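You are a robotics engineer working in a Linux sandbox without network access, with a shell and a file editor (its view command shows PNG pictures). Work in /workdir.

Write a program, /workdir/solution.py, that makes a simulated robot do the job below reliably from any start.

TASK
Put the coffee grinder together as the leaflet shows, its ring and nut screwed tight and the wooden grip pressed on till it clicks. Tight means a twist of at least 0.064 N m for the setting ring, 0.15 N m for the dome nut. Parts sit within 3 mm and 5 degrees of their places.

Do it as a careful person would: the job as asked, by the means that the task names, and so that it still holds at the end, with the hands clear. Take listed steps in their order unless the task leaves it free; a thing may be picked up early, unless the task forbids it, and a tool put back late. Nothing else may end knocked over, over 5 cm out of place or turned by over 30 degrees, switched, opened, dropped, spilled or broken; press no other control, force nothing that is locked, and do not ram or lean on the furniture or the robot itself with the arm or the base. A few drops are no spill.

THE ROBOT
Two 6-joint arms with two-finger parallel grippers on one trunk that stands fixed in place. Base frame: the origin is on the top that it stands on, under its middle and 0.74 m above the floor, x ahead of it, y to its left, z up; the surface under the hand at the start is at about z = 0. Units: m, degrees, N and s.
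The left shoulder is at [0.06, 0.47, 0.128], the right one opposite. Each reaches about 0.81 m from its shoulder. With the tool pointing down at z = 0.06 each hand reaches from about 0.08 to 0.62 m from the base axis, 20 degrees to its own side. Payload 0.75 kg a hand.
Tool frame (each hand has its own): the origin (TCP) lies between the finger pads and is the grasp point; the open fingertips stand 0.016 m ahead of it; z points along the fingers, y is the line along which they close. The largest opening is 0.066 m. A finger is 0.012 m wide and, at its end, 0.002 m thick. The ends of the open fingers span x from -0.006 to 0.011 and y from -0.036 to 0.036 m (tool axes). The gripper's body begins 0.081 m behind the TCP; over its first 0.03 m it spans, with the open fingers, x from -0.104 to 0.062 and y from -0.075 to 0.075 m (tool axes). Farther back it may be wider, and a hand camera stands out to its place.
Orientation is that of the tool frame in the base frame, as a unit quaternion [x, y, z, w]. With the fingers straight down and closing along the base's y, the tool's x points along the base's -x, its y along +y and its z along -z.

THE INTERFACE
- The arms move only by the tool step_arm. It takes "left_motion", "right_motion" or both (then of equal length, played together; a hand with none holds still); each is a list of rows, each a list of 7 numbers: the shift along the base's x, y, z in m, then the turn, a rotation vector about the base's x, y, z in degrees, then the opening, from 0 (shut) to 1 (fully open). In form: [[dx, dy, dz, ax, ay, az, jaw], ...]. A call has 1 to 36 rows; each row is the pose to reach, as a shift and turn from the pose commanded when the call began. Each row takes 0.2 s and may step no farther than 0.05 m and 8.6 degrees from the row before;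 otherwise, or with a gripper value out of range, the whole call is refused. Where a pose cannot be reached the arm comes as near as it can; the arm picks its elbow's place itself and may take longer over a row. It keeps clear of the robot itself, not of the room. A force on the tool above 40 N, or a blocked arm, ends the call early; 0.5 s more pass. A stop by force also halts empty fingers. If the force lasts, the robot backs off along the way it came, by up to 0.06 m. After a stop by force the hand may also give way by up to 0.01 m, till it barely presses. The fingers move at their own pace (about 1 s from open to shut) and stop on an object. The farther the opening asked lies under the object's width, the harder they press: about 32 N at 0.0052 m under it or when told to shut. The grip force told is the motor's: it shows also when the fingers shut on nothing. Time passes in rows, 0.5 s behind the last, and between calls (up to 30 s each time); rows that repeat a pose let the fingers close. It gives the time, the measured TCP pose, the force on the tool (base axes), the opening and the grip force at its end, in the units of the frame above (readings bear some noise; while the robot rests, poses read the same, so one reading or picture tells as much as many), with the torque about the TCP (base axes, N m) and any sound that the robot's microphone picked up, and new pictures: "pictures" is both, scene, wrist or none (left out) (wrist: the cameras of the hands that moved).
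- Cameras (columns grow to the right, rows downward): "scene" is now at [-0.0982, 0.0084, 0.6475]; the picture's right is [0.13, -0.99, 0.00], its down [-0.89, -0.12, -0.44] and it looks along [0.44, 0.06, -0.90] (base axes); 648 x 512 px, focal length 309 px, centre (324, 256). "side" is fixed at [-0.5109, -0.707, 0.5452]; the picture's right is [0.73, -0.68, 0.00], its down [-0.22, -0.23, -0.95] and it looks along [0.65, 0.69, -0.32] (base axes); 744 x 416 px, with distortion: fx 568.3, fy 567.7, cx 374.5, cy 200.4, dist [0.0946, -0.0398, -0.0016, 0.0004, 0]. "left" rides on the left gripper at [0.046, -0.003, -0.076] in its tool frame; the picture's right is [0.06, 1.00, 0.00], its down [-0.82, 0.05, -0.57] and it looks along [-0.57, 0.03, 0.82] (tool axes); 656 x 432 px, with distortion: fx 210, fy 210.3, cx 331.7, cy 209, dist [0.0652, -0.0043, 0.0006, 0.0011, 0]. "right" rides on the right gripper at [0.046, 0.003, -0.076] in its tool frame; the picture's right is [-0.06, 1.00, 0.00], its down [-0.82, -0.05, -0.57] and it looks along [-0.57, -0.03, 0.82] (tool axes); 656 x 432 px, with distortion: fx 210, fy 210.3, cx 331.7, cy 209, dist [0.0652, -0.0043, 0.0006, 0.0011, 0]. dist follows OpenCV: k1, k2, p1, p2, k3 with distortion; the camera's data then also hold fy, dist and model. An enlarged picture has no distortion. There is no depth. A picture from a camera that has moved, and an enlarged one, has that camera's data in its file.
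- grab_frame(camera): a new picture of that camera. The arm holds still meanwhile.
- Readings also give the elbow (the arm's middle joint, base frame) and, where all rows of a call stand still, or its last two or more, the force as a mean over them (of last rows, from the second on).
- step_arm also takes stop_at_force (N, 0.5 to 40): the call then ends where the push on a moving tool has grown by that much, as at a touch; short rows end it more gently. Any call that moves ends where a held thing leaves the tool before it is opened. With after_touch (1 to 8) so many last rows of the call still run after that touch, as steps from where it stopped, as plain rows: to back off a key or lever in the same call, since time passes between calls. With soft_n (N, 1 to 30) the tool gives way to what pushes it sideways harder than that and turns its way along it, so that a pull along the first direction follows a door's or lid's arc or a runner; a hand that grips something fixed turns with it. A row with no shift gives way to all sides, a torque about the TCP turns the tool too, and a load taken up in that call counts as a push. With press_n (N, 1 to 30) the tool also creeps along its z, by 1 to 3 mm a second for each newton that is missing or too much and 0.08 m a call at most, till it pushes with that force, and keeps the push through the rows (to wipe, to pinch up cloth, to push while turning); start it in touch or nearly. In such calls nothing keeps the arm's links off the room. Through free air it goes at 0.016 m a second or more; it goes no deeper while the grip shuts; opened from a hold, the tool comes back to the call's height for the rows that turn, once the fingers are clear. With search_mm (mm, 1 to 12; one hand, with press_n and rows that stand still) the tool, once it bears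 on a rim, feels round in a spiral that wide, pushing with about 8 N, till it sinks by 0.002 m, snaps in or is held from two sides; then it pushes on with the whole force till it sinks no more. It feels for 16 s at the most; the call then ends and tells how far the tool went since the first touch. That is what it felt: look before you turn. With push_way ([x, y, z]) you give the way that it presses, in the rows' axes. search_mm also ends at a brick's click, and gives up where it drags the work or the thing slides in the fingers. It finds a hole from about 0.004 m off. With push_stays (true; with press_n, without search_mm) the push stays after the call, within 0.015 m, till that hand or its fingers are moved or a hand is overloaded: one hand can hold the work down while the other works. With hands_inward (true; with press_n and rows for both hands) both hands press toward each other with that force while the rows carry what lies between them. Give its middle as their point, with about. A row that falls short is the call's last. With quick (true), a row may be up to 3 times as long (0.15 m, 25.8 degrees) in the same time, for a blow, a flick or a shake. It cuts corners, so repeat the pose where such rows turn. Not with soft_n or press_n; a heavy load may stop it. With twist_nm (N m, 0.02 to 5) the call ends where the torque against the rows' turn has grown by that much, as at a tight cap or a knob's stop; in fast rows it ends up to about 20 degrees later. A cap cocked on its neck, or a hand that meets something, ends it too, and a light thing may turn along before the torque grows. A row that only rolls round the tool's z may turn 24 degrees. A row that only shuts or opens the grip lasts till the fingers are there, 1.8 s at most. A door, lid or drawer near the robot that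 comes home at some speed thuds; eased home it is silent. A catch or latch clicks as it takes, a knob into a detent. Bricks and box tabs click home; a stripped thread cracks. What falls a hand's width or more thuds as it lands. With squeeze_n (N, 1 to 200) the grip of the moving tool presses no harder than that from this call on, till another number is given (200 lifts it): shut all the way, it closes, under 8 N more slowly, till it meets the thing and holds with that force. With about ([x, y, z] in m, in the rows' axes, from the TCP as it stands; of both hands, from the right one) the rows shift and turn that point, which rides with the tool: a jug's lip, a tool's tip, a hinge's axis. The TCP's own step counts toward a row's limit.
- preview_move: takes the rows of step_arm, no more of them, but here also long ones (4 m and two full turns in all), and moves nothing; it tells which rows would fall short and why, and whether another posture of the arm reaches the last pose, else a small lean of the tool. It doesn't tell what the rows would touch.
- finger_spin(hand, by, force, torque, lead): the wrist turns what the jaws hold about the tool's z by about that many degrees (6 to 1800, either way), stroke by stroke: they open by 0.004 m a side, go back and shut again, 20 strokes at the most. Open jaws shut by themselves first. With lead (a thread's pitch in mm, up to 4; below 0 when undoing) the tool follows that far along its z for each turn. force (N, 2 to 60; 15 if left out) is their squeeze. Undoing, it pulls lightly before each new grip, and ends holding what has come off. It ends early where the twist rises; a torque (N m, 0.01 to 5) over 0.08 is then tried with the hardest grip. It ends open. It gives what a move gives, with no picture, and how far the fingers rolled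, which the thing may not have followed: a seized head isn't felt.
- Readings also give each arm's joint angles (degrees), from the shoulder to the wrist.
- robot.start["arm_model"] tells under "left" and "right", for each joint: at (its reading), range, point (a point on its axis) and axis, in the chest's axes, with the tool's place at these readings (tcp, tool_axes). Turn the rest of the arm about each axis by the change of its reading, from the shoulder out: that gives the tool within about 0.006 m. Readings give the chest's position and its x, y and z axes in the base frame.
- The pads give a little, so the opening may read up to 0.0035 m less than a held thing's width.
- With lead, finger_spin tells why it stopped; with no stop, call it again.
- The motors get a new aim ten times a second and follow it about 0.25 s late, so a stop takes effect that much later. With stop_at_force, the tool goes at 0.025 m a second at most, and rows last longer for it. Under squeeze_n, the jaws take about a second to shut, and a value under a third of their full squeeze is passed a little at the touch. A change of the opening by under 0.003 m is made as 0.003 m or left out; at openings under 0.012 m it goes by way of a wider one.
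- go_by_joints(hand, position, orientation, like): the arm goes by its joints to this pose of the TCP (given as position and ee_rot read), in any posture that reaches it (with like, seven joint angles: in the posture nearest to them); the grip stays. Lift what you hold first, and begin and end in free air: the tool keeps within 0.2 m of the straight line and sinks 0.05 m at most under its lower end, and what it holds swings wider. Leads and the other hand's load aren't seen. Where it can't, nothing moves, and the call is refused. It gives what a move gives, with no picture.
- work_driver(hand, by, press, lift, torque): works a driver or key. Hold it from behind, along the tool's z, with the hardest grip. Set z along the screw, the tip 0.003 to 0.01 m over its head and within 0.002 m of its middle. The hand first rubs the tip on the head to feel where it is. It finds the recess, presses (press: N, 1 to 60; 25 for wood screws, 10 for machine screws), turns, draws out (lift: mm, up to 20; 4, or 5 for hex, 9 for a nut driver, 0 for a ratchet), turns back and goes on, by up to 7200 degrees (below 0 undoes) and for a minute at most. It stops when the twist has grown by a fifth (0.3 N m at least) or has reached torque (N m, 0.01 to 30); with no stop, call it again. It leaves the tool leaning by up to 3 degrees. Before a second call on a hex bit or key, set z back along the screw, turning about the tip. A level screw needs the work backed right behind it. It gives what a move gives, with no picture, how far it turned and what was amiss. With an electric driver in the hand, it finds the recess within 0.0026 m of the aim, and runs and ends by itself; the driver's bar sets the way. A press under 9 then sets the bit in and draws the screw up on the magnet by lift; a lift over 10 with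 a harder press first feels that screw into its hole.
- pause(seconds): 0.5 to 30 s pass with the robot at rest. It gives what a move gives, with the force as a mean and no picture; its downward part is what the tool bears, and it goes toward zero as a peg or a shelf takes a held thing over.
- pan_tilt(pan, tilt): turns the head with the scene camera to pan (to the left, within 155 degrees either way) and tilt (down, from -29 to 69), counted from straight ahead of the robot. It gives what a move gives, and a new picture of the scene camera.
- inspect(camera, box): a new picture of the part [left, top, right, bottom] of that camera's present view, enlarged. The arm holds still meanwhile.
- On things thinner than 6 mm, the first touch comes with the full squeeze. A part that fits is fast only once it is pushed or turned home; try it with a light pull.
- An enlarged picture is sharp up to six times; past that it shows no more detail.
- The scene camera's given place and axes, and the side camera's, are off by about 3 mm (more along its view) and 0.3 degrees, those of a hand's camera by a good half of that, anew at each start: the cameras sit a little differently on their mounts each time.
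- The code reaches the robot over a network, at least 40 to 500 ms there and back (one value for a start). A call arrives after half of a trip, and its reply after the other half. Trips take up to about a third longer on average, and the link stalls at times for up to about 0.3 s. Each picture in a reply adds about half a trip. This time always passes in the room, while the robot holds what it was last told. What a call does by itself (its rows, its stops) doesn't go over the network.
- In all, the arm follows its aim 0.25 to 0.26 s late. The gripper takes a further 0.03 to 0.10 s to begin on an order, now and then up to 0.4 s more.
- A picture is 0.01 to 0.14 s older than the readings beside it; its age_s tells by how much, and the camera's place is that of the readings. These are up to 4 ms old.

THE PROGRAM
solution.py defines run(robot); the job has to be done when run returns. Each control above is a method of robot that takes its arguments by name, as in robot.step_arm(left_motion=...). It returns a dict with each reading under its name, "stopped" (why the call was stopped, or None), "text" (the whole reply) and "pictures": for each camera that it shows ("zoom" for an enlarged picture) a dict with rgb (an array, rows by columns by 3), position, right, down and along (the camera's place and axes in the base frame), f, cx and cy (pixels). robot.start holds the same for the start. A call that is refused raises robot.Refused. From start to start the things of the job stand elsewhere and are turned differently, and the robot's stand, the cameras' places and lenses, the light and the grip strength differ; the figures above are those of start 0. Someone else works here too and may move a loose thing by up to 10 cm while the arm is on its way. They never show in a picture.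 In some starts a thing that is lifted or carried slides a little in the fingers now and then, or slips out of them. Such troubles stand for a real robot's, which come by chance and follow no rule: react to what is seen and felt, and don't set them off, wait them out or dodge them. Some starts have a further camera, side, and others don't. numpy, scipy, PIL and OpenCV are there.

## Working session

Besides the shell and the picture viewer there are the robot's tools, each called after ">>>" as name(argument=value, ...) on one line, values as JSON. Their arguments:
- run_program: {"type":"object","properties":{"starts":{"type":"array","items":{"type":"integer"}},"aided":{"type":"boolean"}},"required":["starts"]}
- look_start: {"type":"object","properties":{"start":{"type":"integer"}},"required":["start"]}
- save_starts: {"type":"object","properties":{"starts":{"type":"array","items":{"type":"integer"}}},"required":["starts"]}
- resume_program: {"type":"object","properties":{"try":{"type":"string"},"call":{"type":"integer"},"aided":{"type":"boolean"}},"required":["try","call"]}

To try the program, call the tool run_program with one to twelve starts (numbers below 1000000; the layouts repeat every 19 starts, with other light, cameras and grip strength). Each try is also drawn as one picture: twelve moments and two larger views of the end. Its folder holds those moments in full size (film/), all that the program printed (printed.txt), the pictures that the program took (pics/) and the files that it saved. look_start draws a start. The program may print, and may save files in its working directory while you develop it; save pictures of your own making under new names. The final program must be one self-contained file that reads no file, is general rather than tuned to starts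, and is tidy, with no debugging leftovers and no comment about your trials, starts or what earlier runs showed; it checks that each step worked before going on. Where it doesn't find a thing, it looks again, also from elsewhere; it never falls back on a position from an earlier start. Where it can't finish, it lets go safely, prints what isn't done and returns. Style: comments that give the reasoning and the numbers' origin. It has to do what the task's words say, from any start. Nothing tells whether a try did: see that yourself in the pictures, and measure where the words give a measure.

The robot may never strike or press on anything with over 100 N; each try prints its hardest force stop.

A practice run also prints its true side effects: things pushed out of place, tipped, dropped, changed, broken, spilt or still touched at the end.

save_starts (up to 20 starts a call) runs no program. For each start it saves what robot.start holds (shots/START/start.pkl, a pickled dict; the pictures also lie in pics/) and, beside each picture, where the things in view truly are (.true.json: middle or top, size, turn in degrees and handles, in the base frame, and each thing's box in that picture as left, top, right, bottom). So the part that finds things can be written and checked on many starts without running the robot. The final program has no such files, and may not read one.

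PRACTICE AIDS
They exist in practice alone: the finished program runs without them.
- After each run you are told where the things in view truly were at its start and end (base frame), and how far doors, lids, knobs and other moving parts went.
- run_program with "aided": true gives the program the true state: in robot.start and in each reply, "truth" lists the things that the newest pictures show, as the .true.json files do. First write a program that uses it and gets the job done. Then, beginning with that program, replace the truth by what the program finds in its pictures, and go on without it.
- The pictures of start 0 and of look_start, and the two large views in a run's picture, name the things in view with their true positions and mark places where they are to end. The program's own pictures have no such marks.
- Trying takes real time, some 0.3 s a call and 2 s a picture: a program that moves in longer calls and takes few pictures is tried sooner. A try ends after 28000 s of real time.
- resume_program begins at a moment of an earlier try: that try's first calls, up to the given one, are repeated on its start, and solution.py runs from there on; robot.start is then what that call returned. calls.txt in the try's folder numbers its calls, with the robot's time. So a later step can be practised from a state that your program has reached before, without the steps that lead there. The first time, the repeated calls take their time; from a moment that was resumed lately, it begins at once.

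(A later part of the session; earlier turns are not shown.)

>>> run_program(starts=[108,117,116,100,101,102,103,104,111,112,106,109], aided=true)

```text
start 108: the program ran to its end; ended at 1506 s after 872 calls; force stops 0; side effects: none; picture: runs/033_start108/film.png
truly, at the start (base frame, m): grinder body middle [0.327, 0.197, 0.049], turned 119.0 degrees; grounds drawer middle [0.107, 0.32, 0.02], turned 96.0 degrees; ring burr middle [0.118, 0.615, 0.012], turned -133.0 degrees; burr shaft middle [0.324, -0.034, 0.075], turned -97.0 degrees; spring middle [0.478, 0.202, 0.012], turned 36.0 degrees; copper hopper middle [0.343, 0.559, 0.03], turned 107.0 degrees; star washer middle [0.271, 0.028, 0.02], turned -97.0 degrees; spacer middle [0.101, 0.246, 0.007], turned -158.0 degrees; crank middle [0.467, 0.004, 0.013], turned -167.0 degrees; setting ring middle [0.272, 0.381, 0.007], turned -62.0 degrees; dome nut middle [0.299, -0.12, 0.01], turned -27.0 degrees; wooden grip middle [0.291, -0.174, 0.018], turned 72.0 degrees; grinder leaflet middle [0.553, 0.496, 0.133], turned -89.0 degrees; amber pane middle [0.285, -0.343, 0.046], turned -90.0 degrees; blue pane middle [0.37, -0.343, 0.046], turned -90.0 degrees; tulip pane middle [0.2, -0.343, 0.046], turned -90.0 degrees
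truly, at the end (base frame, m): grinder body middle [0.223, 0.15, 0.049], turned 98.0 degrees; grounds drawer middle [0.241, 0.153, 0.032], turned 98.0 degrees; ring burr middle [0.222, 0.151, 0.087], turned -82.0 degrees; burr shaft middle [0.223, 0.151, 0.121], turned 98.0 degrees; spring middle [0.222, 0.151, 0.11], turned -125.0 degrees; copper hopper middle [0.223, 0.151, 0.119], turned -82.0 degrees; star washer middle [0.223, 0.151, 0.154], turned -126.0 degrees; spacer middle [0.223, 0.151, 0.163], turned -76.0 degrees; crank middle [0.216, 0.193, 0.182], turned 100.0 degrees; setting ring middle [0.223, 0.151, 0.146], turned -113.0 degrees; dome nut middle [0.223, 0.152, 0.187], turned 113.0 degrees; wooden grip middle [0.209, 0.236, 0.195], turned -28.0 degrees; grinder leaflet middle [0.553, 0.496, 0.133], turned -89.0 degrees; tulip pane middle [0.2, -0.343, 0.046], turned -90.0 degrees; amber pane middle [0.285, -0.343, 0.046], turned -90.0 degrees
Trouble: the ring burr has slipped out of the fingers.
Trouble: the wooden grip does not go down onto its seat.
Trouble: the grip has not clicked.
calls 872 real 3303

start 117: the program ran to its end; ended at 1374 s after 682 calls; force stops 0; side effects: none; picture: runs/033_start117/film.png
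truly, at the start (base frame, m): grinder body middle [0.216, 0.126, 0.049], turned -86.0 degrees; grounds drawer middle [0.154, 0.274, 0.02], turned -70.0 degrees; ring burr middle [0.019, 0.301, 0.012], turned -138.0 degrees; burr shaft middle [0.243, -0.251, 0.075], turned -96.0 degrees; spring middle [0.358, -0.155, 0.012], turned 144.0 degrees; copper hopper middle [0.353, 0.216, 0.03], turned 6.0 degrees; star washer middle [0.189, -0.19, 0.02], turned -96.0 degrees; spacer middle [0.08, 0.033, 0.007], turned -161.0 degrees; crank middle [0.461, -0.201, 0.013], turned 4.0 degrees; setting ring middle [0.341, 0.044, 0.007], turned 52.0 degrees; dome nut middle [0.129, 0.003, 0.01], turned -83.0 degrees; wooden grip middle [0.254, -0.027, 0.018], turned 82.0 degrees; parts board middle [0.166, -0.217, 0.015], turned -96.0 degrees; grinder leaflet middle [0.559, 0.29, 0.133], turned -90.0 degrees; leaf pane middle [0.285, -0.457, 0.046], turned -90.0 degrees; amber pane middle [0.37, -0.457, 0.046], turned -90.0 degrees
truly, at the end (base frame, m): grinder body middle [0.222, 0.108, 0.049], turned -167.0 degrees; grounds drawer middle [0.219, 0.126, 0.032], turned -167.0 degrees; ring burr middle [0.223, 0.108, 0.087], turned -166.0 degrees; burr shaft middle [0.222, 0.108, 0.121], turned -169.0 degrees; spring middle [0.223, 0.108, 0.11], turned 86.0 degrees; copper hopper middle [0.223, 0.108, 0.119], turned -167.0 degrees; star washer middle [0.223, 0.108, 0.154], turned -120.0 degrees; spacer middle [0.223, 0.107, 0.163], turned 155.0 degrees; crank middle [0.181, 0.097, 0.182], turned -166.0 degrees; setting ring middle [0.223, 0.108, 0.146], turned 154.0 degrees; dome nut middle [0.222, 0.107, 0.187], turned 60.0 degrees; wooden grip middle [0.14, 0.086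, 0.196], turned -18.0 degrees; tulip pane middle [0.2, -0.543, 0.046], turned -90.0 degrees; amber pane middle [0.285, -0.543, 0.046], turned -90.0 degrees; blue pane middle [0.37, -0.543, 0.046], turned -90.0 degrees; blue pane middle [0.2, -0.457, 0.046], turned -90.0 degrees
truly, parts that move: hall door handle turns from 0 (shut) to 40 (open) degrees: -0 at the start, -0 to -0 on the way, -0 at the end
calls 682 real 3059

start 116: the program ran to its end; ended at 1505 s after 797 calls; force stops 0; side effects: none; picture: runs/033_start116/film.png
truly, at the start (base frame, m): grinder body middle [0.285, 0.039, 0.049], turned -51.0 degrees; grounds drawer middle [0.173, 0.339, 0.02], turned 84.0 degrees; ring burr middle [0.135, 0.228, 0.012], turned -114.0 degrees; burr shaft middle [0.34, -0.168, 0.075], turned -92.0 degrees; spring middle [0.117, -0.134, 0.012], turned 17.0 degrees; copper hopper middle [0.317, 0.341, 0.03], turned -46.0 degrees; star washer middle [0.283, -0.111, 0.02], turned -92.0 degrees; spacer middle [0.402, 0.051, 0.007], turned -140.0 degrees; crank middle [0.464, -0.191, 0.013], turned 113.0 degrees; setting ring middle [0.055, -0.103, 0.007], turned -17.0 degrees; dome nut middle [0.352, -0.26, 0.01], turned 24.0 degrees; wooden grip middle [0.134, -0.015, 0.018], turned 153.0 degrees; amber pane middle [0.37, -0.457, 0.046], turned -90.0 degrees; blue pane middle [0.37, -0.543, 0.046], turned -90.0 degrees; window leaflet middle [0.559, -0.49, 0.133], turned -90.0 degrees; leaf pane middle [0.285, -0.457, 0.046], turned -90.0 degrees
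truly, at the end (base frame, m): grinder body middle [0.256, 0.068, 0.049], turned -175.0 degrees; grounds drawer middle [0.254, 0.086, 0.032], turned -175.0 degrees; ring burr middle [0.256, 0.067, 0.087], turned -174.0 degrees; burr shaft middle [0.256, 0.068, 0.121], turned -178.0 degrees; spring middle [0.256, 0.067, 0.11], turned -113.0 degrees; copper hopper middle [0.256, 0.068, 0.119], turned 5.0 degrees; star washer middle [0.256, 0.068, 0.154], turned -85.0 degrees; spacer middle [0.256, 0.067, 0.163], turned -75.0 degrees; crank middle [0.213, 0.063, 0.182], turned -173.0 degrees; setting ring middle [0.256, 0.068, 0.146], turned -97.0 degrees; dome nut middle [0.255, 0.067, 0.187], turned -83.0 degrees; wooden grip middle [0.17, 0.058, 0.195], turned -71.0 degrees; tulip pane middle [0.2, -0.543, 0.046], turned -90.0 degrees; amber pane middle [0.285, -0.543, 0.046], turned -90.0 degrees; blue pane middle [0.37, -0.543, 0.046], turned -90.0 degrees; blue pane middle [0.2, -0.457, 0.046], turned -90.0 degrees
truly, parts that move: hall door handle turns from 0 (shut) to 40 (open) degrees: -0 at the start, -0 to -0 on the way, -0 at the end
Trouble: the grinder body is not where it was.
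Trouble: the setting ring has slipped out of the fingers.
Trouble: the setting ring has slipped out of the fingers.
calls 797 real 3139

start 100: the program ran to its end; ended at 1450 s after 750 calls; force stops 0; side effects: none; picture: runs/033_start100/film.png
truly, at the start (base frame, m): grinder body middle [0.315, 0.027, 0.049], turned -7.0 degrees; grounds drawer middle [0.255, 0.175, 0.02], turned -109.0 degrees; ring burr middle [0.202, 0.527, 0.012], turned 38.0 degrees; burr shaft middle [0.359, -0.153, 0.075], turned -84.0 degrees; spring middle [0.175, -0.125, 0.02], turned -174.0 degrees; copper hopper middle [0.326, 0.373, 0.03], turned -89.0 degrees; star washer middle [0.293, -0.105, 0.02], turned -84.0 degrees; spacer middle [0.127, -0.091, 0.007], turned -171.0 degrees; crank middle [0.452, -0.084, 0.013], turned 146.0 degrees; setting ring middle [0.481, 0.003, 0.007], turned 91.0 degrees; dome nut middle [0.148, 0.205, 0.01], turned -3.0 degrees; wooden grip middle [0.063, 0.095, 0.018], turned -81.0 degrees; parts board middle [0.277, -0.137, 0.015], turned -84.0 degrees; grinder leaflet middle [0.528, 0.249, 0.133], turned -92.0 degrees; leaf pane middle [0.285, -0.407, 0.046], turned -90.0 degrees; amber pane middle [0.37, -0.407, 0.046], turned -90.0 degrees
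truly, at the end (base frame, m): grinder body middle [0.234, 0.027, 0.049], turned 155.0 degrees; grounds drawer middle [0.241, 0.043, 0.032], turned 155.0 degrees; ring burr middle [0.234, 0.027, 0.087], turned -24.0 degrees; burr shaft middle [0.234, 0.026, 0.121], turned 150.0 degrees; spring middle [0.233, 0.026, 0.11], turned 31.0 degrees; copper hopper middle [0.234, 0.026, 0.119], turned -25.0 degrees; star washer middle [0.234, 0.026, 0.154], turned -70.0 degrees; spacer middle [0.234, 0.026, 0.163], turned 99.0 degrees; crank middle [0.195, 0.043, 0.182], turned 156.0 degrees; setting ring middle [0.234, 0.026, 0.146], turned 141.0 degrees; dome nut middle [0.234, 0.026, 0.187], turned 157.0 degrees; wooden grip middle [0.156, 0.06, 0.196], turned -113.0 degrees; tulip pane middle [0.2, -0.493, 0.046], turned -90.0 degrees; amber pane middle [0.285, -0.493, 0.046], turned -90.0 degrees; blue pane middle [0.37, -0.493, 0.046], turned -90.0 degrees; blue pane middle [0.2, -0.407, 0.046], turned -90.0 degrees
truly, parts that move: hall door handle turns from 0 (shut) to 40 (open) degrees: -0 at the start, -0 to -0 on the way, -0 at the end
calls 750 real 2967

start 101: the program ran to its end; ended at 1243 s after 637 calls; force stops 0; side effects: none; picture: runs/033_start101/film.png
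truly, at the start (base frame, m): grinder body middle [0.267, 0.018, 0.049], turned -100.0 degrees; grounds drawer middle [0.285, 0.328, 0.02], turned 107.0 degrees; ring burr middle [0.429, 0.253, 0.012], turned -69.0 degrees; burr shaft middle [0.415, -0.275, 0.075], turned -90.0 degrees; spring middle [0.196, -0.172, 0.012], turned 51.0 degrees; copper hopper middle [0.318, 0.171, 0.03], turned 76.0 degrees; star washer middle [0.355, -0.22, 0.02], turned -90.0 degrees; spacer middle [0.394, -0.061, 0.007], turned 173.0 degrees; crank middle [0.308, -0.352, 0.013], turned 14.0 degrees; setting ring middle [0.179, 0.26, 0.007], turned 90.0 degrees; dome nut middle [0.348, -0.089, 0.01], turned 86.0 degrees; wooden grip middle [0.13, -0.159, 0.018], turned 75.0 degrees; parts board middle [0.335, -0.25, 0.015], turned -90.0 degrees; grinder leaflet middle [0.598, 0.2, 0.133], turned -86.0 degrees; leaf pane middle [0.335, -0.507, 0.046], turned -90.0 degrees; blue pane middle [0.25, -0.507, 0.046], turned -90.0 degrees
truly, at the end (base frame, m): grinder body middle [0.238, 0.031, 0.049], turned -162.0 degrees; grounds drawer middle [0.233, 0.049, 0.032], turned -162.0 degrees; ring burr middle [0.238, 0.031, 0.087], turned 18.0 degrees; burr shaft middle [0.238, 0.031, 0.121], turned -168.0 degrees; spring middle [0.238, 0.03, 0.11], turned -62.0 degrees; copper hopper middle [0.238, 0.031, 0.119], turned -162.0 degrees; star washer middle [0.238, 0.031, 0.154], turned -26.0 degrees; spacer middle [0.238, 0.03, 0.163], turned -171.0 degrees; crank middle [0.198, 0.016, 0.182], turned -161.0 degrees; setting ring middle [0.238, 0.031, 0.146], turned 78.0 degrees; dome nut middle [0.238, 0.03, 0.187], turned -71.0 degrees; wooden grip middle [0.157, 0.002, 0.195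], turned -105.0 degrees; tulip pane middle [0.25, -0.593, 0.046], turned -90.0 degrees; amber pane middle [0.335, -0.593, 0.046], turned -90.0 degrees; blue pane middle [0.25, -0.507, 0.046], turned -90.0 degrees; leaf pane middle [0.335, -0.507, 0.046], turned -90.0 degrees
truly, parts that move: hall door handle turns from 0 (shut) to 40 (open) degrees: -0 at the start, -0 to -0 on the way, -0 at the end; hall door turns from 0 (shut) to 100 (open) degrees: 69 at the start, 69 to 69 on the way, 69 at the end
calls 637 real 2650

start 102: the program ran to its end; ended at 1417 s after 797 calls; force stops 0; side effects: none; picture: runs/033_start102/film.png
truly, at the start (base frame, m): grinder body middle [0.264, 0.134, 0.049], turned -19.0 degrees; grounds drawer middle [0.191, 0.281, 0.02], turned -105.0 degrees; ring burr middle [0.223, 0.455, 0.012], turned -177.0 degrees; burr shaft middle [0.496, -0.16, 0.075], turned -126.0 degrees; spring middle [0.283, 0.018, 0.012], turned 116.0 degrees; copper hopper middle [0.422, 0.289, 0.03], turned -32.0 degrees; star washer middle [0.481, -0.08, 0.02], turned -126.0 degrees; spacer middle [0.384, 0.069, 0.007], turned 165.0 degrees; crank middle [0.391, -0.117, 0.021], turned 66.0 degrees; setting ring middle [0.392, 0.186, 0.007], turned -143.0 degrees; dome nut middle [0.087, 0.062, 0.01], turned 144.0 degrees; wooden grip middle [0.402, -0.311, 0.018], turned -150.0 degrees; parts board middle [0.447, -0.092, 0.015], turned -126.0 degrees; leaf pane middle [0.335, -0.407, 0.046], turned -90.0 degrees; amber pane middle [0.42, -0.407, 0.046], turned -90.0 degrees; blue pane middle [0.25, -0.407, 0.046], turned -90.0 degrees
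truly, at the end (base frame, m): grinder body middle [0.217, 0.127, 0.049], turned 3.0 degrees; grounds drawer middle [0.218, 0.109, 0.032], turned 3.0 degrees; ring burr middle [0.218, 0.127, 0.087], turned -177.0 degrees; burr shaft middle [0.218, 0.127, 0.121], turned -3.0 degrees; spring middle [0.219, 0.127, 0.11], turned 133.0 degrees; copper hopper middle [0.218, 0.127, 0.119], turned -177.0 degrees; star washer middle [0.218, 0.127, 0.154], turned -132.0 degrees; spacer middle [0.218, 0.127, 0.163], turned 152.0 degrees; crank middle [0.261, 0.129, 0.182], turned 3.0 degrees; setting ring middle [0.218, 0.127, 0.146], turned -156.0 degrees; dome nut middle [0.219, 0.127, 0.187], turned 93.0 degrees; wooden grip middle [0.304, 0.131, 0.195], turned 8.0 degrees; tulip pane middle [0.25, -0.493, 0.046], turned -90.0 degrees; amber pane middle [0.335, -0.493, 0.046], turned -90.0 degrees; blue pane middle [0.42, -0.493, 0.046], turned -90.0 degrees; blue pane middle [0.25, -0.407, 0.046], turned -90.0 degrees
truly, parts that move: hall door handle turns from 0 (shut) to 40 (open) degrees: -0 at the start, -0 to -0 on the way, -0 at the end
Trouble: the dome nut is not where it was.
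Trouble: the dome nut did not stay where it was put.
calls 797 real 3004

start 103: the program ran to its end; ended at 1231 s after 676 calls; force stops 0; side effects: none; picture: runs/033_start103/film.png
truly, at the start (base frame, m): grinder body middle [0.332, 0.085, 0.049], turned -15.0 degrees; grounds drawer middle [0.247, 0.241, 0.02], turned -38.0 degrees; ring burr middle [0.296, 0.491, 0.012], turned 13.0 degrees; burr shaft middle [0.335, -0.133, 0.075], turned -95.0 degrees; spring middle [0.414, -0.058, 0.012], turned -155.0 degrees; copper hopper middle [0.42, 0.346, 0.03], turned -3.0 degrees; star washer middle [0.28, -0.073, 0.02], turned -95.0 degrees; spacer middle [0.073, -0.101, 0.007], turned 90.0 degrees; crank middle [0.159, 0.117, 0.013], turned 20.0 degrees; setting ring middle [0.416, -0.17, 0.007], turned -145.0 degrees; dome nut middle [0.272, -0.205, 0.01], turned 149.0 degrees; wooden grip middle [0.382, 0.22, 0.018], turned -129.0 degrees; parts board middle [0.257, -0.102, 0.015], turned -95.0 degrees; leaf pane middle [0.335, -0.407, 0.046], turned -90.0 degrees; blue pane middle [0.25, -0.407, 0.046], turned -90.0 degrees; amber pane middle [0.42, -0.407, 0.046], turned -90.0 degrees
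truly, at the end (base frame, m): grinder body middle [0.316, 0.052, 0.049], turned -159.0 degrees; grounds drawer middle [0.309, 0.069, 0.032], turned -159.0 degrees; ring burr middle [0.316, 0.051, 0.087], turned 21.0 degrees; burr shaft middle [0.316, 0.051, 0.121], turned -166.0 degrees; spring middle [0.316, 0.052, 0.11], turned 133.0 degrees; copper hopper middle [0.316, 0.051, 0.119], turned 21.0 degrees; star washer middle [0.316, 0.051, 0.154], turned -114.0 degrees; spacer middle [0.316, 0.051, 0.163], turned -3.0 degrees; crank middle [0.276, 0.036, 0.182], turned -159.0 degrees; setting ring middle [0.316, 0.051, 0.146], turned -155.0 degrees; dome nut middle [0.315, 0.051, 0.187], turned -24.0 degrees; wooden grip middle [0.236, 0.02, 0.196], turned 110.0 degrees; tulip pane middle [0.25, -0.493, 0.046], turned -90.0 degrees; amber pane middle [0.335, -0.493, 0.046], turned -90.0 degrees; blue pane middle [0.42, -0.493, 0.046], turned -90.0 degrees; blue pane middle [0.25, -0.407, 0.046], turned -90.0 degrees
truly, parts that move: hall door handle turns from 0 (shut) to 40 (open) degrees: -0 at the start, -0 to -0 on the way, -0 at the end
calls 676 real 2899

start 104: the program ran to its end; ended at 958 s after 598 calls; force stops 0; side effects: none; picture: runs/033_start104/film.png
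truly, at the start (base frame, m): grinder body middle [0.319, 0.083, 0.049], turned -84.0 degrees; grounds drawer middle [0.235, 0.255, 0.02], turned 89.0 degrees; ring burr middle [0.157, 0.339, 0.012], turned 128.0 degrees; burr shaft middle [0.429, -0.164, 0.075], turned -85.0 degrees; spring middle [0.423, -0.014, 0.012], turned 125.0 degrees; copper hopper middle [0.425, 0.223, 0.03], turned -98.0 degrees; star washer middle [0.365, -0.114, 0.02], turned -85.0 degrees; spacer middle [0.376, -0.278, 0.007], turned -4.0 degrees; crank middle [0.186, -0.018, 0.013], turned -172.0 degrees; setting ring middle [0.503, 0.007, 0.007], turned 44.0 degrees; dome nut middle [0.333, -0.284, 0.01], turned -7.0 degrees; wooden grip middle [0.28, -0.026, 0.018], turned 52.0 degrees; parts board middle [0.348, -0.145, 0.015], turned -85.0 degrees; leaf pane middle [0.335, -0.407, 0.046], turned -90.0 degrees; blue pane middle [0.25, -0.407, 0.046], turned -90.0 degrees; amber pane middle [0.42, -0.407, 0.046], turned -90.0 degrees
truly, at the end (base frame, m): grinder body middle [0.213, 0.126, 0.049], turned 175.0 degrees; grounds drawer middle [0.214, 0.144, 0.032], turned 175.0 degrees; ring burr middle [0.213, 0.126, 0.087], turned 176.0 degrees; burr shaft middle [0.437, -0.14, 0.014], turned 115.0 degrees; spring middle [0.423, -0.014, 0.012], turned 125.0 degrees; copper hopper middle [0.425, 0.223, 0.03], turned -98.0 degrees; star washer middle [0.364, -0.115, 0.02], turned -86.0 degrees; spacer middle [0.376, -0.278, 0.007], turned -4.0 degrees; crank middle [0.186, -0.018, 0.013], turned -172.0 degrees; setting ring middle [0.503, 0.007, 0.007], turned 44.0 degrees; dome nut middle [0.333, -0.284, 0.01], turned -7.0 degrees; wooden grip middle [0.28, -0.026, 0.018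], turned 52.0 degrees; tulip pane middle [0.25, -0.493, 0.046], turned -90.0 degrees; amber pane middle [0.335, -0.493, 0.046], turned -90.0 degrees; blue pane middle [0.42, -0.493, 0.046], turned -90.0 degrees; blue pane middle [0.25, -0.407, 0.046], turned -90.0 degrees
truly, parts that move: hall door handle turns from 0 (shut) to 40 (open) degrees: -0 at the start, -0 to -0 on the way, -0 at the end
Trouble: the burr shaft does not go down onto its seat.
Trouble: the burr shaft did not stay where it was put.
Trouble: the burr shaft has turned in the fingers.
Trouble: the burr shaft did not stay where it was put.
Trouble: neither hand can stand the burr shaft up.
Trouble: neither hand can stand the burr shaft up.
Trouble: neither hand can stand the burr shaft up.
Trouble: neither hand can stand the burr shaft up.
FAILED Trouble('neither hand can stand the burr shaft up')
calls 598 real 1726

start 111: the program ran to its end; ended at 1318 s after 734 calls; force stops 0; side effects: none; picture: runs/033_start111/film.png
truly, at the start (base frame, m): grinder body middle [0.201, -0.012, 0.049], turned 126.0 degrees; grounds drawer middle [0.361, 0.254, 0.02], turned -6.0 degrees; ring burr middle [0.144, 0.231, 0.012], turned 45.0 degrees; burr shaft middle [0.511, -0.099, 0.075], turned -62.0 degrees; spring middle [0.353, -0.353, 0.012], turned 171.0 degrees; copper hopper middle [0.403, 0.083, 0.03], turned 58.0 degrees; star washer middle [0.433, -0.079, 0.02], turned -62.0 degrees; spacer middle [0.424, -0.326, 0.007], turned 47.0 degrees; crank middle [0.332, -0.229, 0.017], turned 88.0 degrees; setting ring middle [0.239, 0.181, 0.007], turned 14.0 degrees; dome nut middle [0.477, -0.278, 0.01], turned 26.0 degrees; wooden grip middle [0.192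, -0.266, 0.018], turned -45.0 degrees; parts board middle [0.429, -0.115, 0.015], turned -62.0 degrees; grinder leaflet middle [0.596, 0.244, 0.133], turned -88.0 degrees
truly, at the end (base frame, m): grinder body middle [0.206, -0.035, 0.049], turned 147.0 degrees; grounds drawer middle [0.217, -0.02, 0.032], turned 147.0 degrees; ring burr middle [0.207, -0.034, 0.087], turned -33.0 degrees; burr shaft middle [0.206, -0.034, 0.121], turned 53.0 degrees; spring middle [0.206, -0.034, 0.11], turned -95.0 degrees; copper hopper middle [0.206, -0.034, 0.119], turned 147.0 degrees; star washer middle [0.206, -0.034, 0.154], turned -34.0 degrees; spacer middle [0.205, -0.034, 0.163], turned 96.0 degrees; crank middle [0.17, -0.011, 0.182], turned 147.0 degrees; setting ring middle [0.206, -0.034, 0.146], turned -36.0 degrees; dome nut middle [0.205, -0.034, 0.187], turned 12.0 degrees; wooden grip middle [0.133, 0.013, 0.195], turned 41.0 degrees; tulip pane middle [0.25, -0.593, 0.046], turned -90.0 degrees; amber pane middle [0.335, -0.593, 0.046], turned -90.0 degrees; blue pane middle [0.25, -0.507, 0.046], turned -90.0 degrees; leaf pane middle [0.335, -0.507, 0.046], turned -90.0 degrees
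truly, parts that move: hall door turns from 0 (shut) to 100 (open) degrees: 69 at the start, 69 to 69 on the way, 69 at the end
Trouble: the spring is not where it was.
calls 734 real 2882

start 112: the program ran to its end; ended at 1363 s after 732 calls; force stops 0; side effects: none; picture: runs/033_start112/film.png
truly, at the start (base frame, m): grinder body middle [0.396, 0.332, 0.049], turned -29.0 degrees; grounds drawer middle [0.203, 0.425, 0.02], turned -10.0 degrees; ring burr middle [0.2, 0.149, 0.012], turned -75.0 degrees; burr shaft middle [0.369, -0.195, 0.075], turned -112.0 degrees; spring middle [0.33, 0.024, 0.012], turned -45.0 degrees; copper hopper middle [0.349, 0.144, 0.03], turned -3.0 degrees; star washer middle [0.334, -0.121, 0.02], turned -112.0 degrees; spacer middle [0.356, -0.024, 0.007], turned -92.0 degrees; crank middle [0.283, -0.221, 0.013], turned 173.0 degrees; setting ring middle [0.201, 0.068, 0.007], turned 66.0 degrees; dome nut middle [0.385, 0.018, 0.01], turned 3.0 degrees; wooden grip middle [0.514, 0.138, 0.018], turned -50.0 degrees; parts board middle [0.304, -0.141, 0.015], turned -112.0 degrees; grinder leaflet middle [0.597, 0.393, 0.133], turned -89.0 degrees; blue pane middle [0.25, -0.407, 0.046], turned -90.0 degrees; leaf pane middle [0.335, -0.407, 0.046], turned -90.0 degrees
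truly, at the end (base frame, m): grinder body middle [0.295, 0.102, 0.049], turned -30.0 degrees; grounds drawer middle [0.286, 0.085, 0.032], turned -30.0 degrees; ring burr middle [0.295, 0.101, 0.087], turned -29.0 degrees; burr shaft middle [0.296, 0.102, 0.121], turned -37.0 degrees; spring middle [0.295, 0.102, 0.11], turned 81.0 degrees; copper hopper middle [0.296, 0.102, 0.119], turned 150.0 degrees; star washer middle [0.296, 0.102, 0.154], turned -30.0 degrees; spacer middle [0.296, 0.102, 0.163], turned 42.0 degrees; crank middle [0.333, 0.081, 0.182], turned -30.0 degrees; setting ring middle [0.296, 0.102, 0.146], turned 158.0 degrees; dome nut middle [0.297, 0.102, 0.187], turned -30.0 degrees; wooden grip middle [0.371, 0.059, 0.195], turned -44.0 degrees; tulip pane middle [0.25, -0.493, 0.046], turned -90.0 degrees; amber pane middle [0.335, -0.493, 0.046], turned -90.0 degrees; blue pane middle [0.42, -0.493, 0.046], turned -90.0 degrees; blue pane middle [0.25, -0.407, 0.046], turned -90.0 degrees
truly, parts that move: hall door handle turns from 0 (shut) to 40 (open) degrees: -0 at the start, -0 to -0 on the way, -0 at the end
calls 732 real 2947

start 106: the program ran to its end; ended at 1228 s after 680 calls; force stops 0; side effects: none; picture: runs/033_start106/film.png
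truly, at the start (base frame, m): grinder body middle [0.292, 0.051, 0.049], turned 8.0 degrees; grounds drawer middle [0.119, 0.173, 0.02], turned -165.0 degrees; ring burr middle [0.258, 0.277, 0.012], turned -96.0 degrees; burr shaft middle [0.375, -0.218, 0.075], turned -93.0 degrees; spring middle [0.399, -0.098, 0.012], turned -177.0 degrees; copper hopper middle [0.376, 0.352, 0.03], turned -45.0 degrees; star washer middle [0.318, -0.16, 0.02], turned -93.0 degrees; spacer middle [0.27, -0.075, 0.007], turned 32.0 degrees; crank middle [0.165, 0.033, 0.013], turned 112.0 degrees; setting ring middle [0.325, 0.203, 0.007], turned 28.0 degrees; dome nut middle [0.264, -0.338, 0.01], turned -129.0 degrees; wooden grip middle [0.46, -0.057, 0.018], turned -180.0 degrees; parts board middle [0.296, -0.189, 0.015], turned -93.0 degrees; grinder leaflet middle [0.559, 0.29, 0.133], turned -90.0 degrees; leaf pane middle [0.285, -0.457, 0.046], turned -90.0 degrees; blue pane middle [0.2, -0.457, 0.046], turned -90.0 degrees
truly, at the end (base frame, m): grinder body middle [0.3, 0.071, 0.049], turned -133.0 degrees; grounds drawer middle [0.287, 0.084, 0.032], turned -133.0 degrees; ring burr middle [0.3, 0.071, 0.087], turned -133.0 degrees; burr shaft middle [0.3, 0.071, 0.121], turned -138.0 degrees; spring middle [0.3, 0.071, 0.11], turned 138.0 degrees; copper hopper middle [0.3, 0.071, 0.119], turned -133.0 degrees; star washer middle [0.3, 0.07, 0.154], turned -43.0 degrees; spacer middle [0.3, 0.07, 0.163], turned 11.0 degrees; crank middle [0.27, 0.039, 0.182], turned -133.0 degrees; setting ring middle [0.3, 0.071, 0.146], turned -121.0 degrees; dome nut middle [0.299, 0.07, 0.187], turned -133.0 degrees; wooden grip middle [0.241, 0.008, 0.195], turned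 143.0 degrees; tulip pane middle [0.2, -0.543, 0.046], turned -90.0 degrees; amber pane middle [0.285, -0.543, 0.046], turned -90.0 degrees; blue pane middle [0.37, -0.543, 0.046], turned -90.0 degrees; blue pane middle [0.2, -0.457, 0.046], turned -90.0 degrees
truly, parts that move: hall door handle turns from 0 (shut) to 40 (open) degrees: -0 at the start, -0 to -0 on the way, -0 at the end
calls 680 real 2513

start 109: the program ran to its end; ended at 1429 s after 737 calls; force stops 0; side effects: none; picture: runs/033_start109/film.png
truly, at the start (base frame, m): grinder body middle [0.177, 0.096, 0.049], turned 119.0 degrees; grounds drawer middle [0.361, 0.221, 0.02], turned 172.0 degrees; ring burr middle [0.236, 0.24, 0.012], turned 137.0 degrees; burr shaft middle [0.349, -0.156, 0.075], turned -86.0 degrees; spring middle [0.292, -0.017, 0.012], turned 65.0 degrees; copper hopper middle [0.233, 0.549, 0.03], turned -11.0 degrees; star washer middle [0.286, -0.105, 0.02], turned -86.0 degrees; spacer middle [0.464, 0.022, 0.007], turned -60.0 degrees; crank middle [0.212, -0.25, 0.013], turned -91.0 degrees; setting ring middle [0.328, 0.109, 0.007], turned -67.0 degrees; dome nut middle [0.444, 0.145, 0.01], turned -35.0 degrees; wooden grip middle [0.449, 0.089, 0.018], turned -52.0 degrees; parts board middle [0.268, -0.136, 0.015], turned -86.0 degrees; leaf pane middle [0.335, -0.357, 0.046], turned -90.0 degrees; amber pane middle [0.42, -0.357, 0.046], turned -90.0 degrees; blue pane middle [0.25, -0.357, 0.046], turned -90.0 degrees
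truly, at the end (base frame, m): grinder body middle [0.223, 0.088, 0.049], turned 120.0 degrees; grounds drawer middle [0.239, 0.097, 0.032], turned 120.0 degrees; ring burr middle [0.223, 0.088, 0.087], turned 121.0 degrees; burr shaft middle [0.223, 0.089, 0.121], turned 117.0 degrees; spring middle [0.223, 0.089, 0.11], turned -153.0 degrees; copper hopper middle [0.223, 0.089, 0.119], turned -60.0 degrees; star washer middle [0.223, 0.089, 0.154], turned -104.0 degrees; spacer middle [0.223, 0.089, 0.163], turned -80.0 degrees; crank middle [0.2, 0.125, 0.182], turned 123.0 degrees; setting ring middle [0.223, 0.089, 0.146], turned 175.0 degrees; dome nut middle [0.223, 0.09, 0.187], turned -9.0 degrees; wooden grip middle [0.177, 0.162, 0.196], turned -145.0 degrees; tulip pane middle [0.25, -0.443, 0.046], turned -90.0 degrees; amber pane middle [0.335, -0.443, 0.046], turned -90.0 degrees; blue pane middle [0.42, -0.443, 0.046], turned -90.0 degrees; blue pane middle [0.25, -0.357, 0.046], turned -90.0 degrees
truly, parts that move: hall door handle turns from 0 (shut) to 40 (open) degrees: -0 at the start, -0 to -0 on the way, -0 at the end
Trouble: the ring burr has slipped out of the fingers.
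calls 737 real 3164
```

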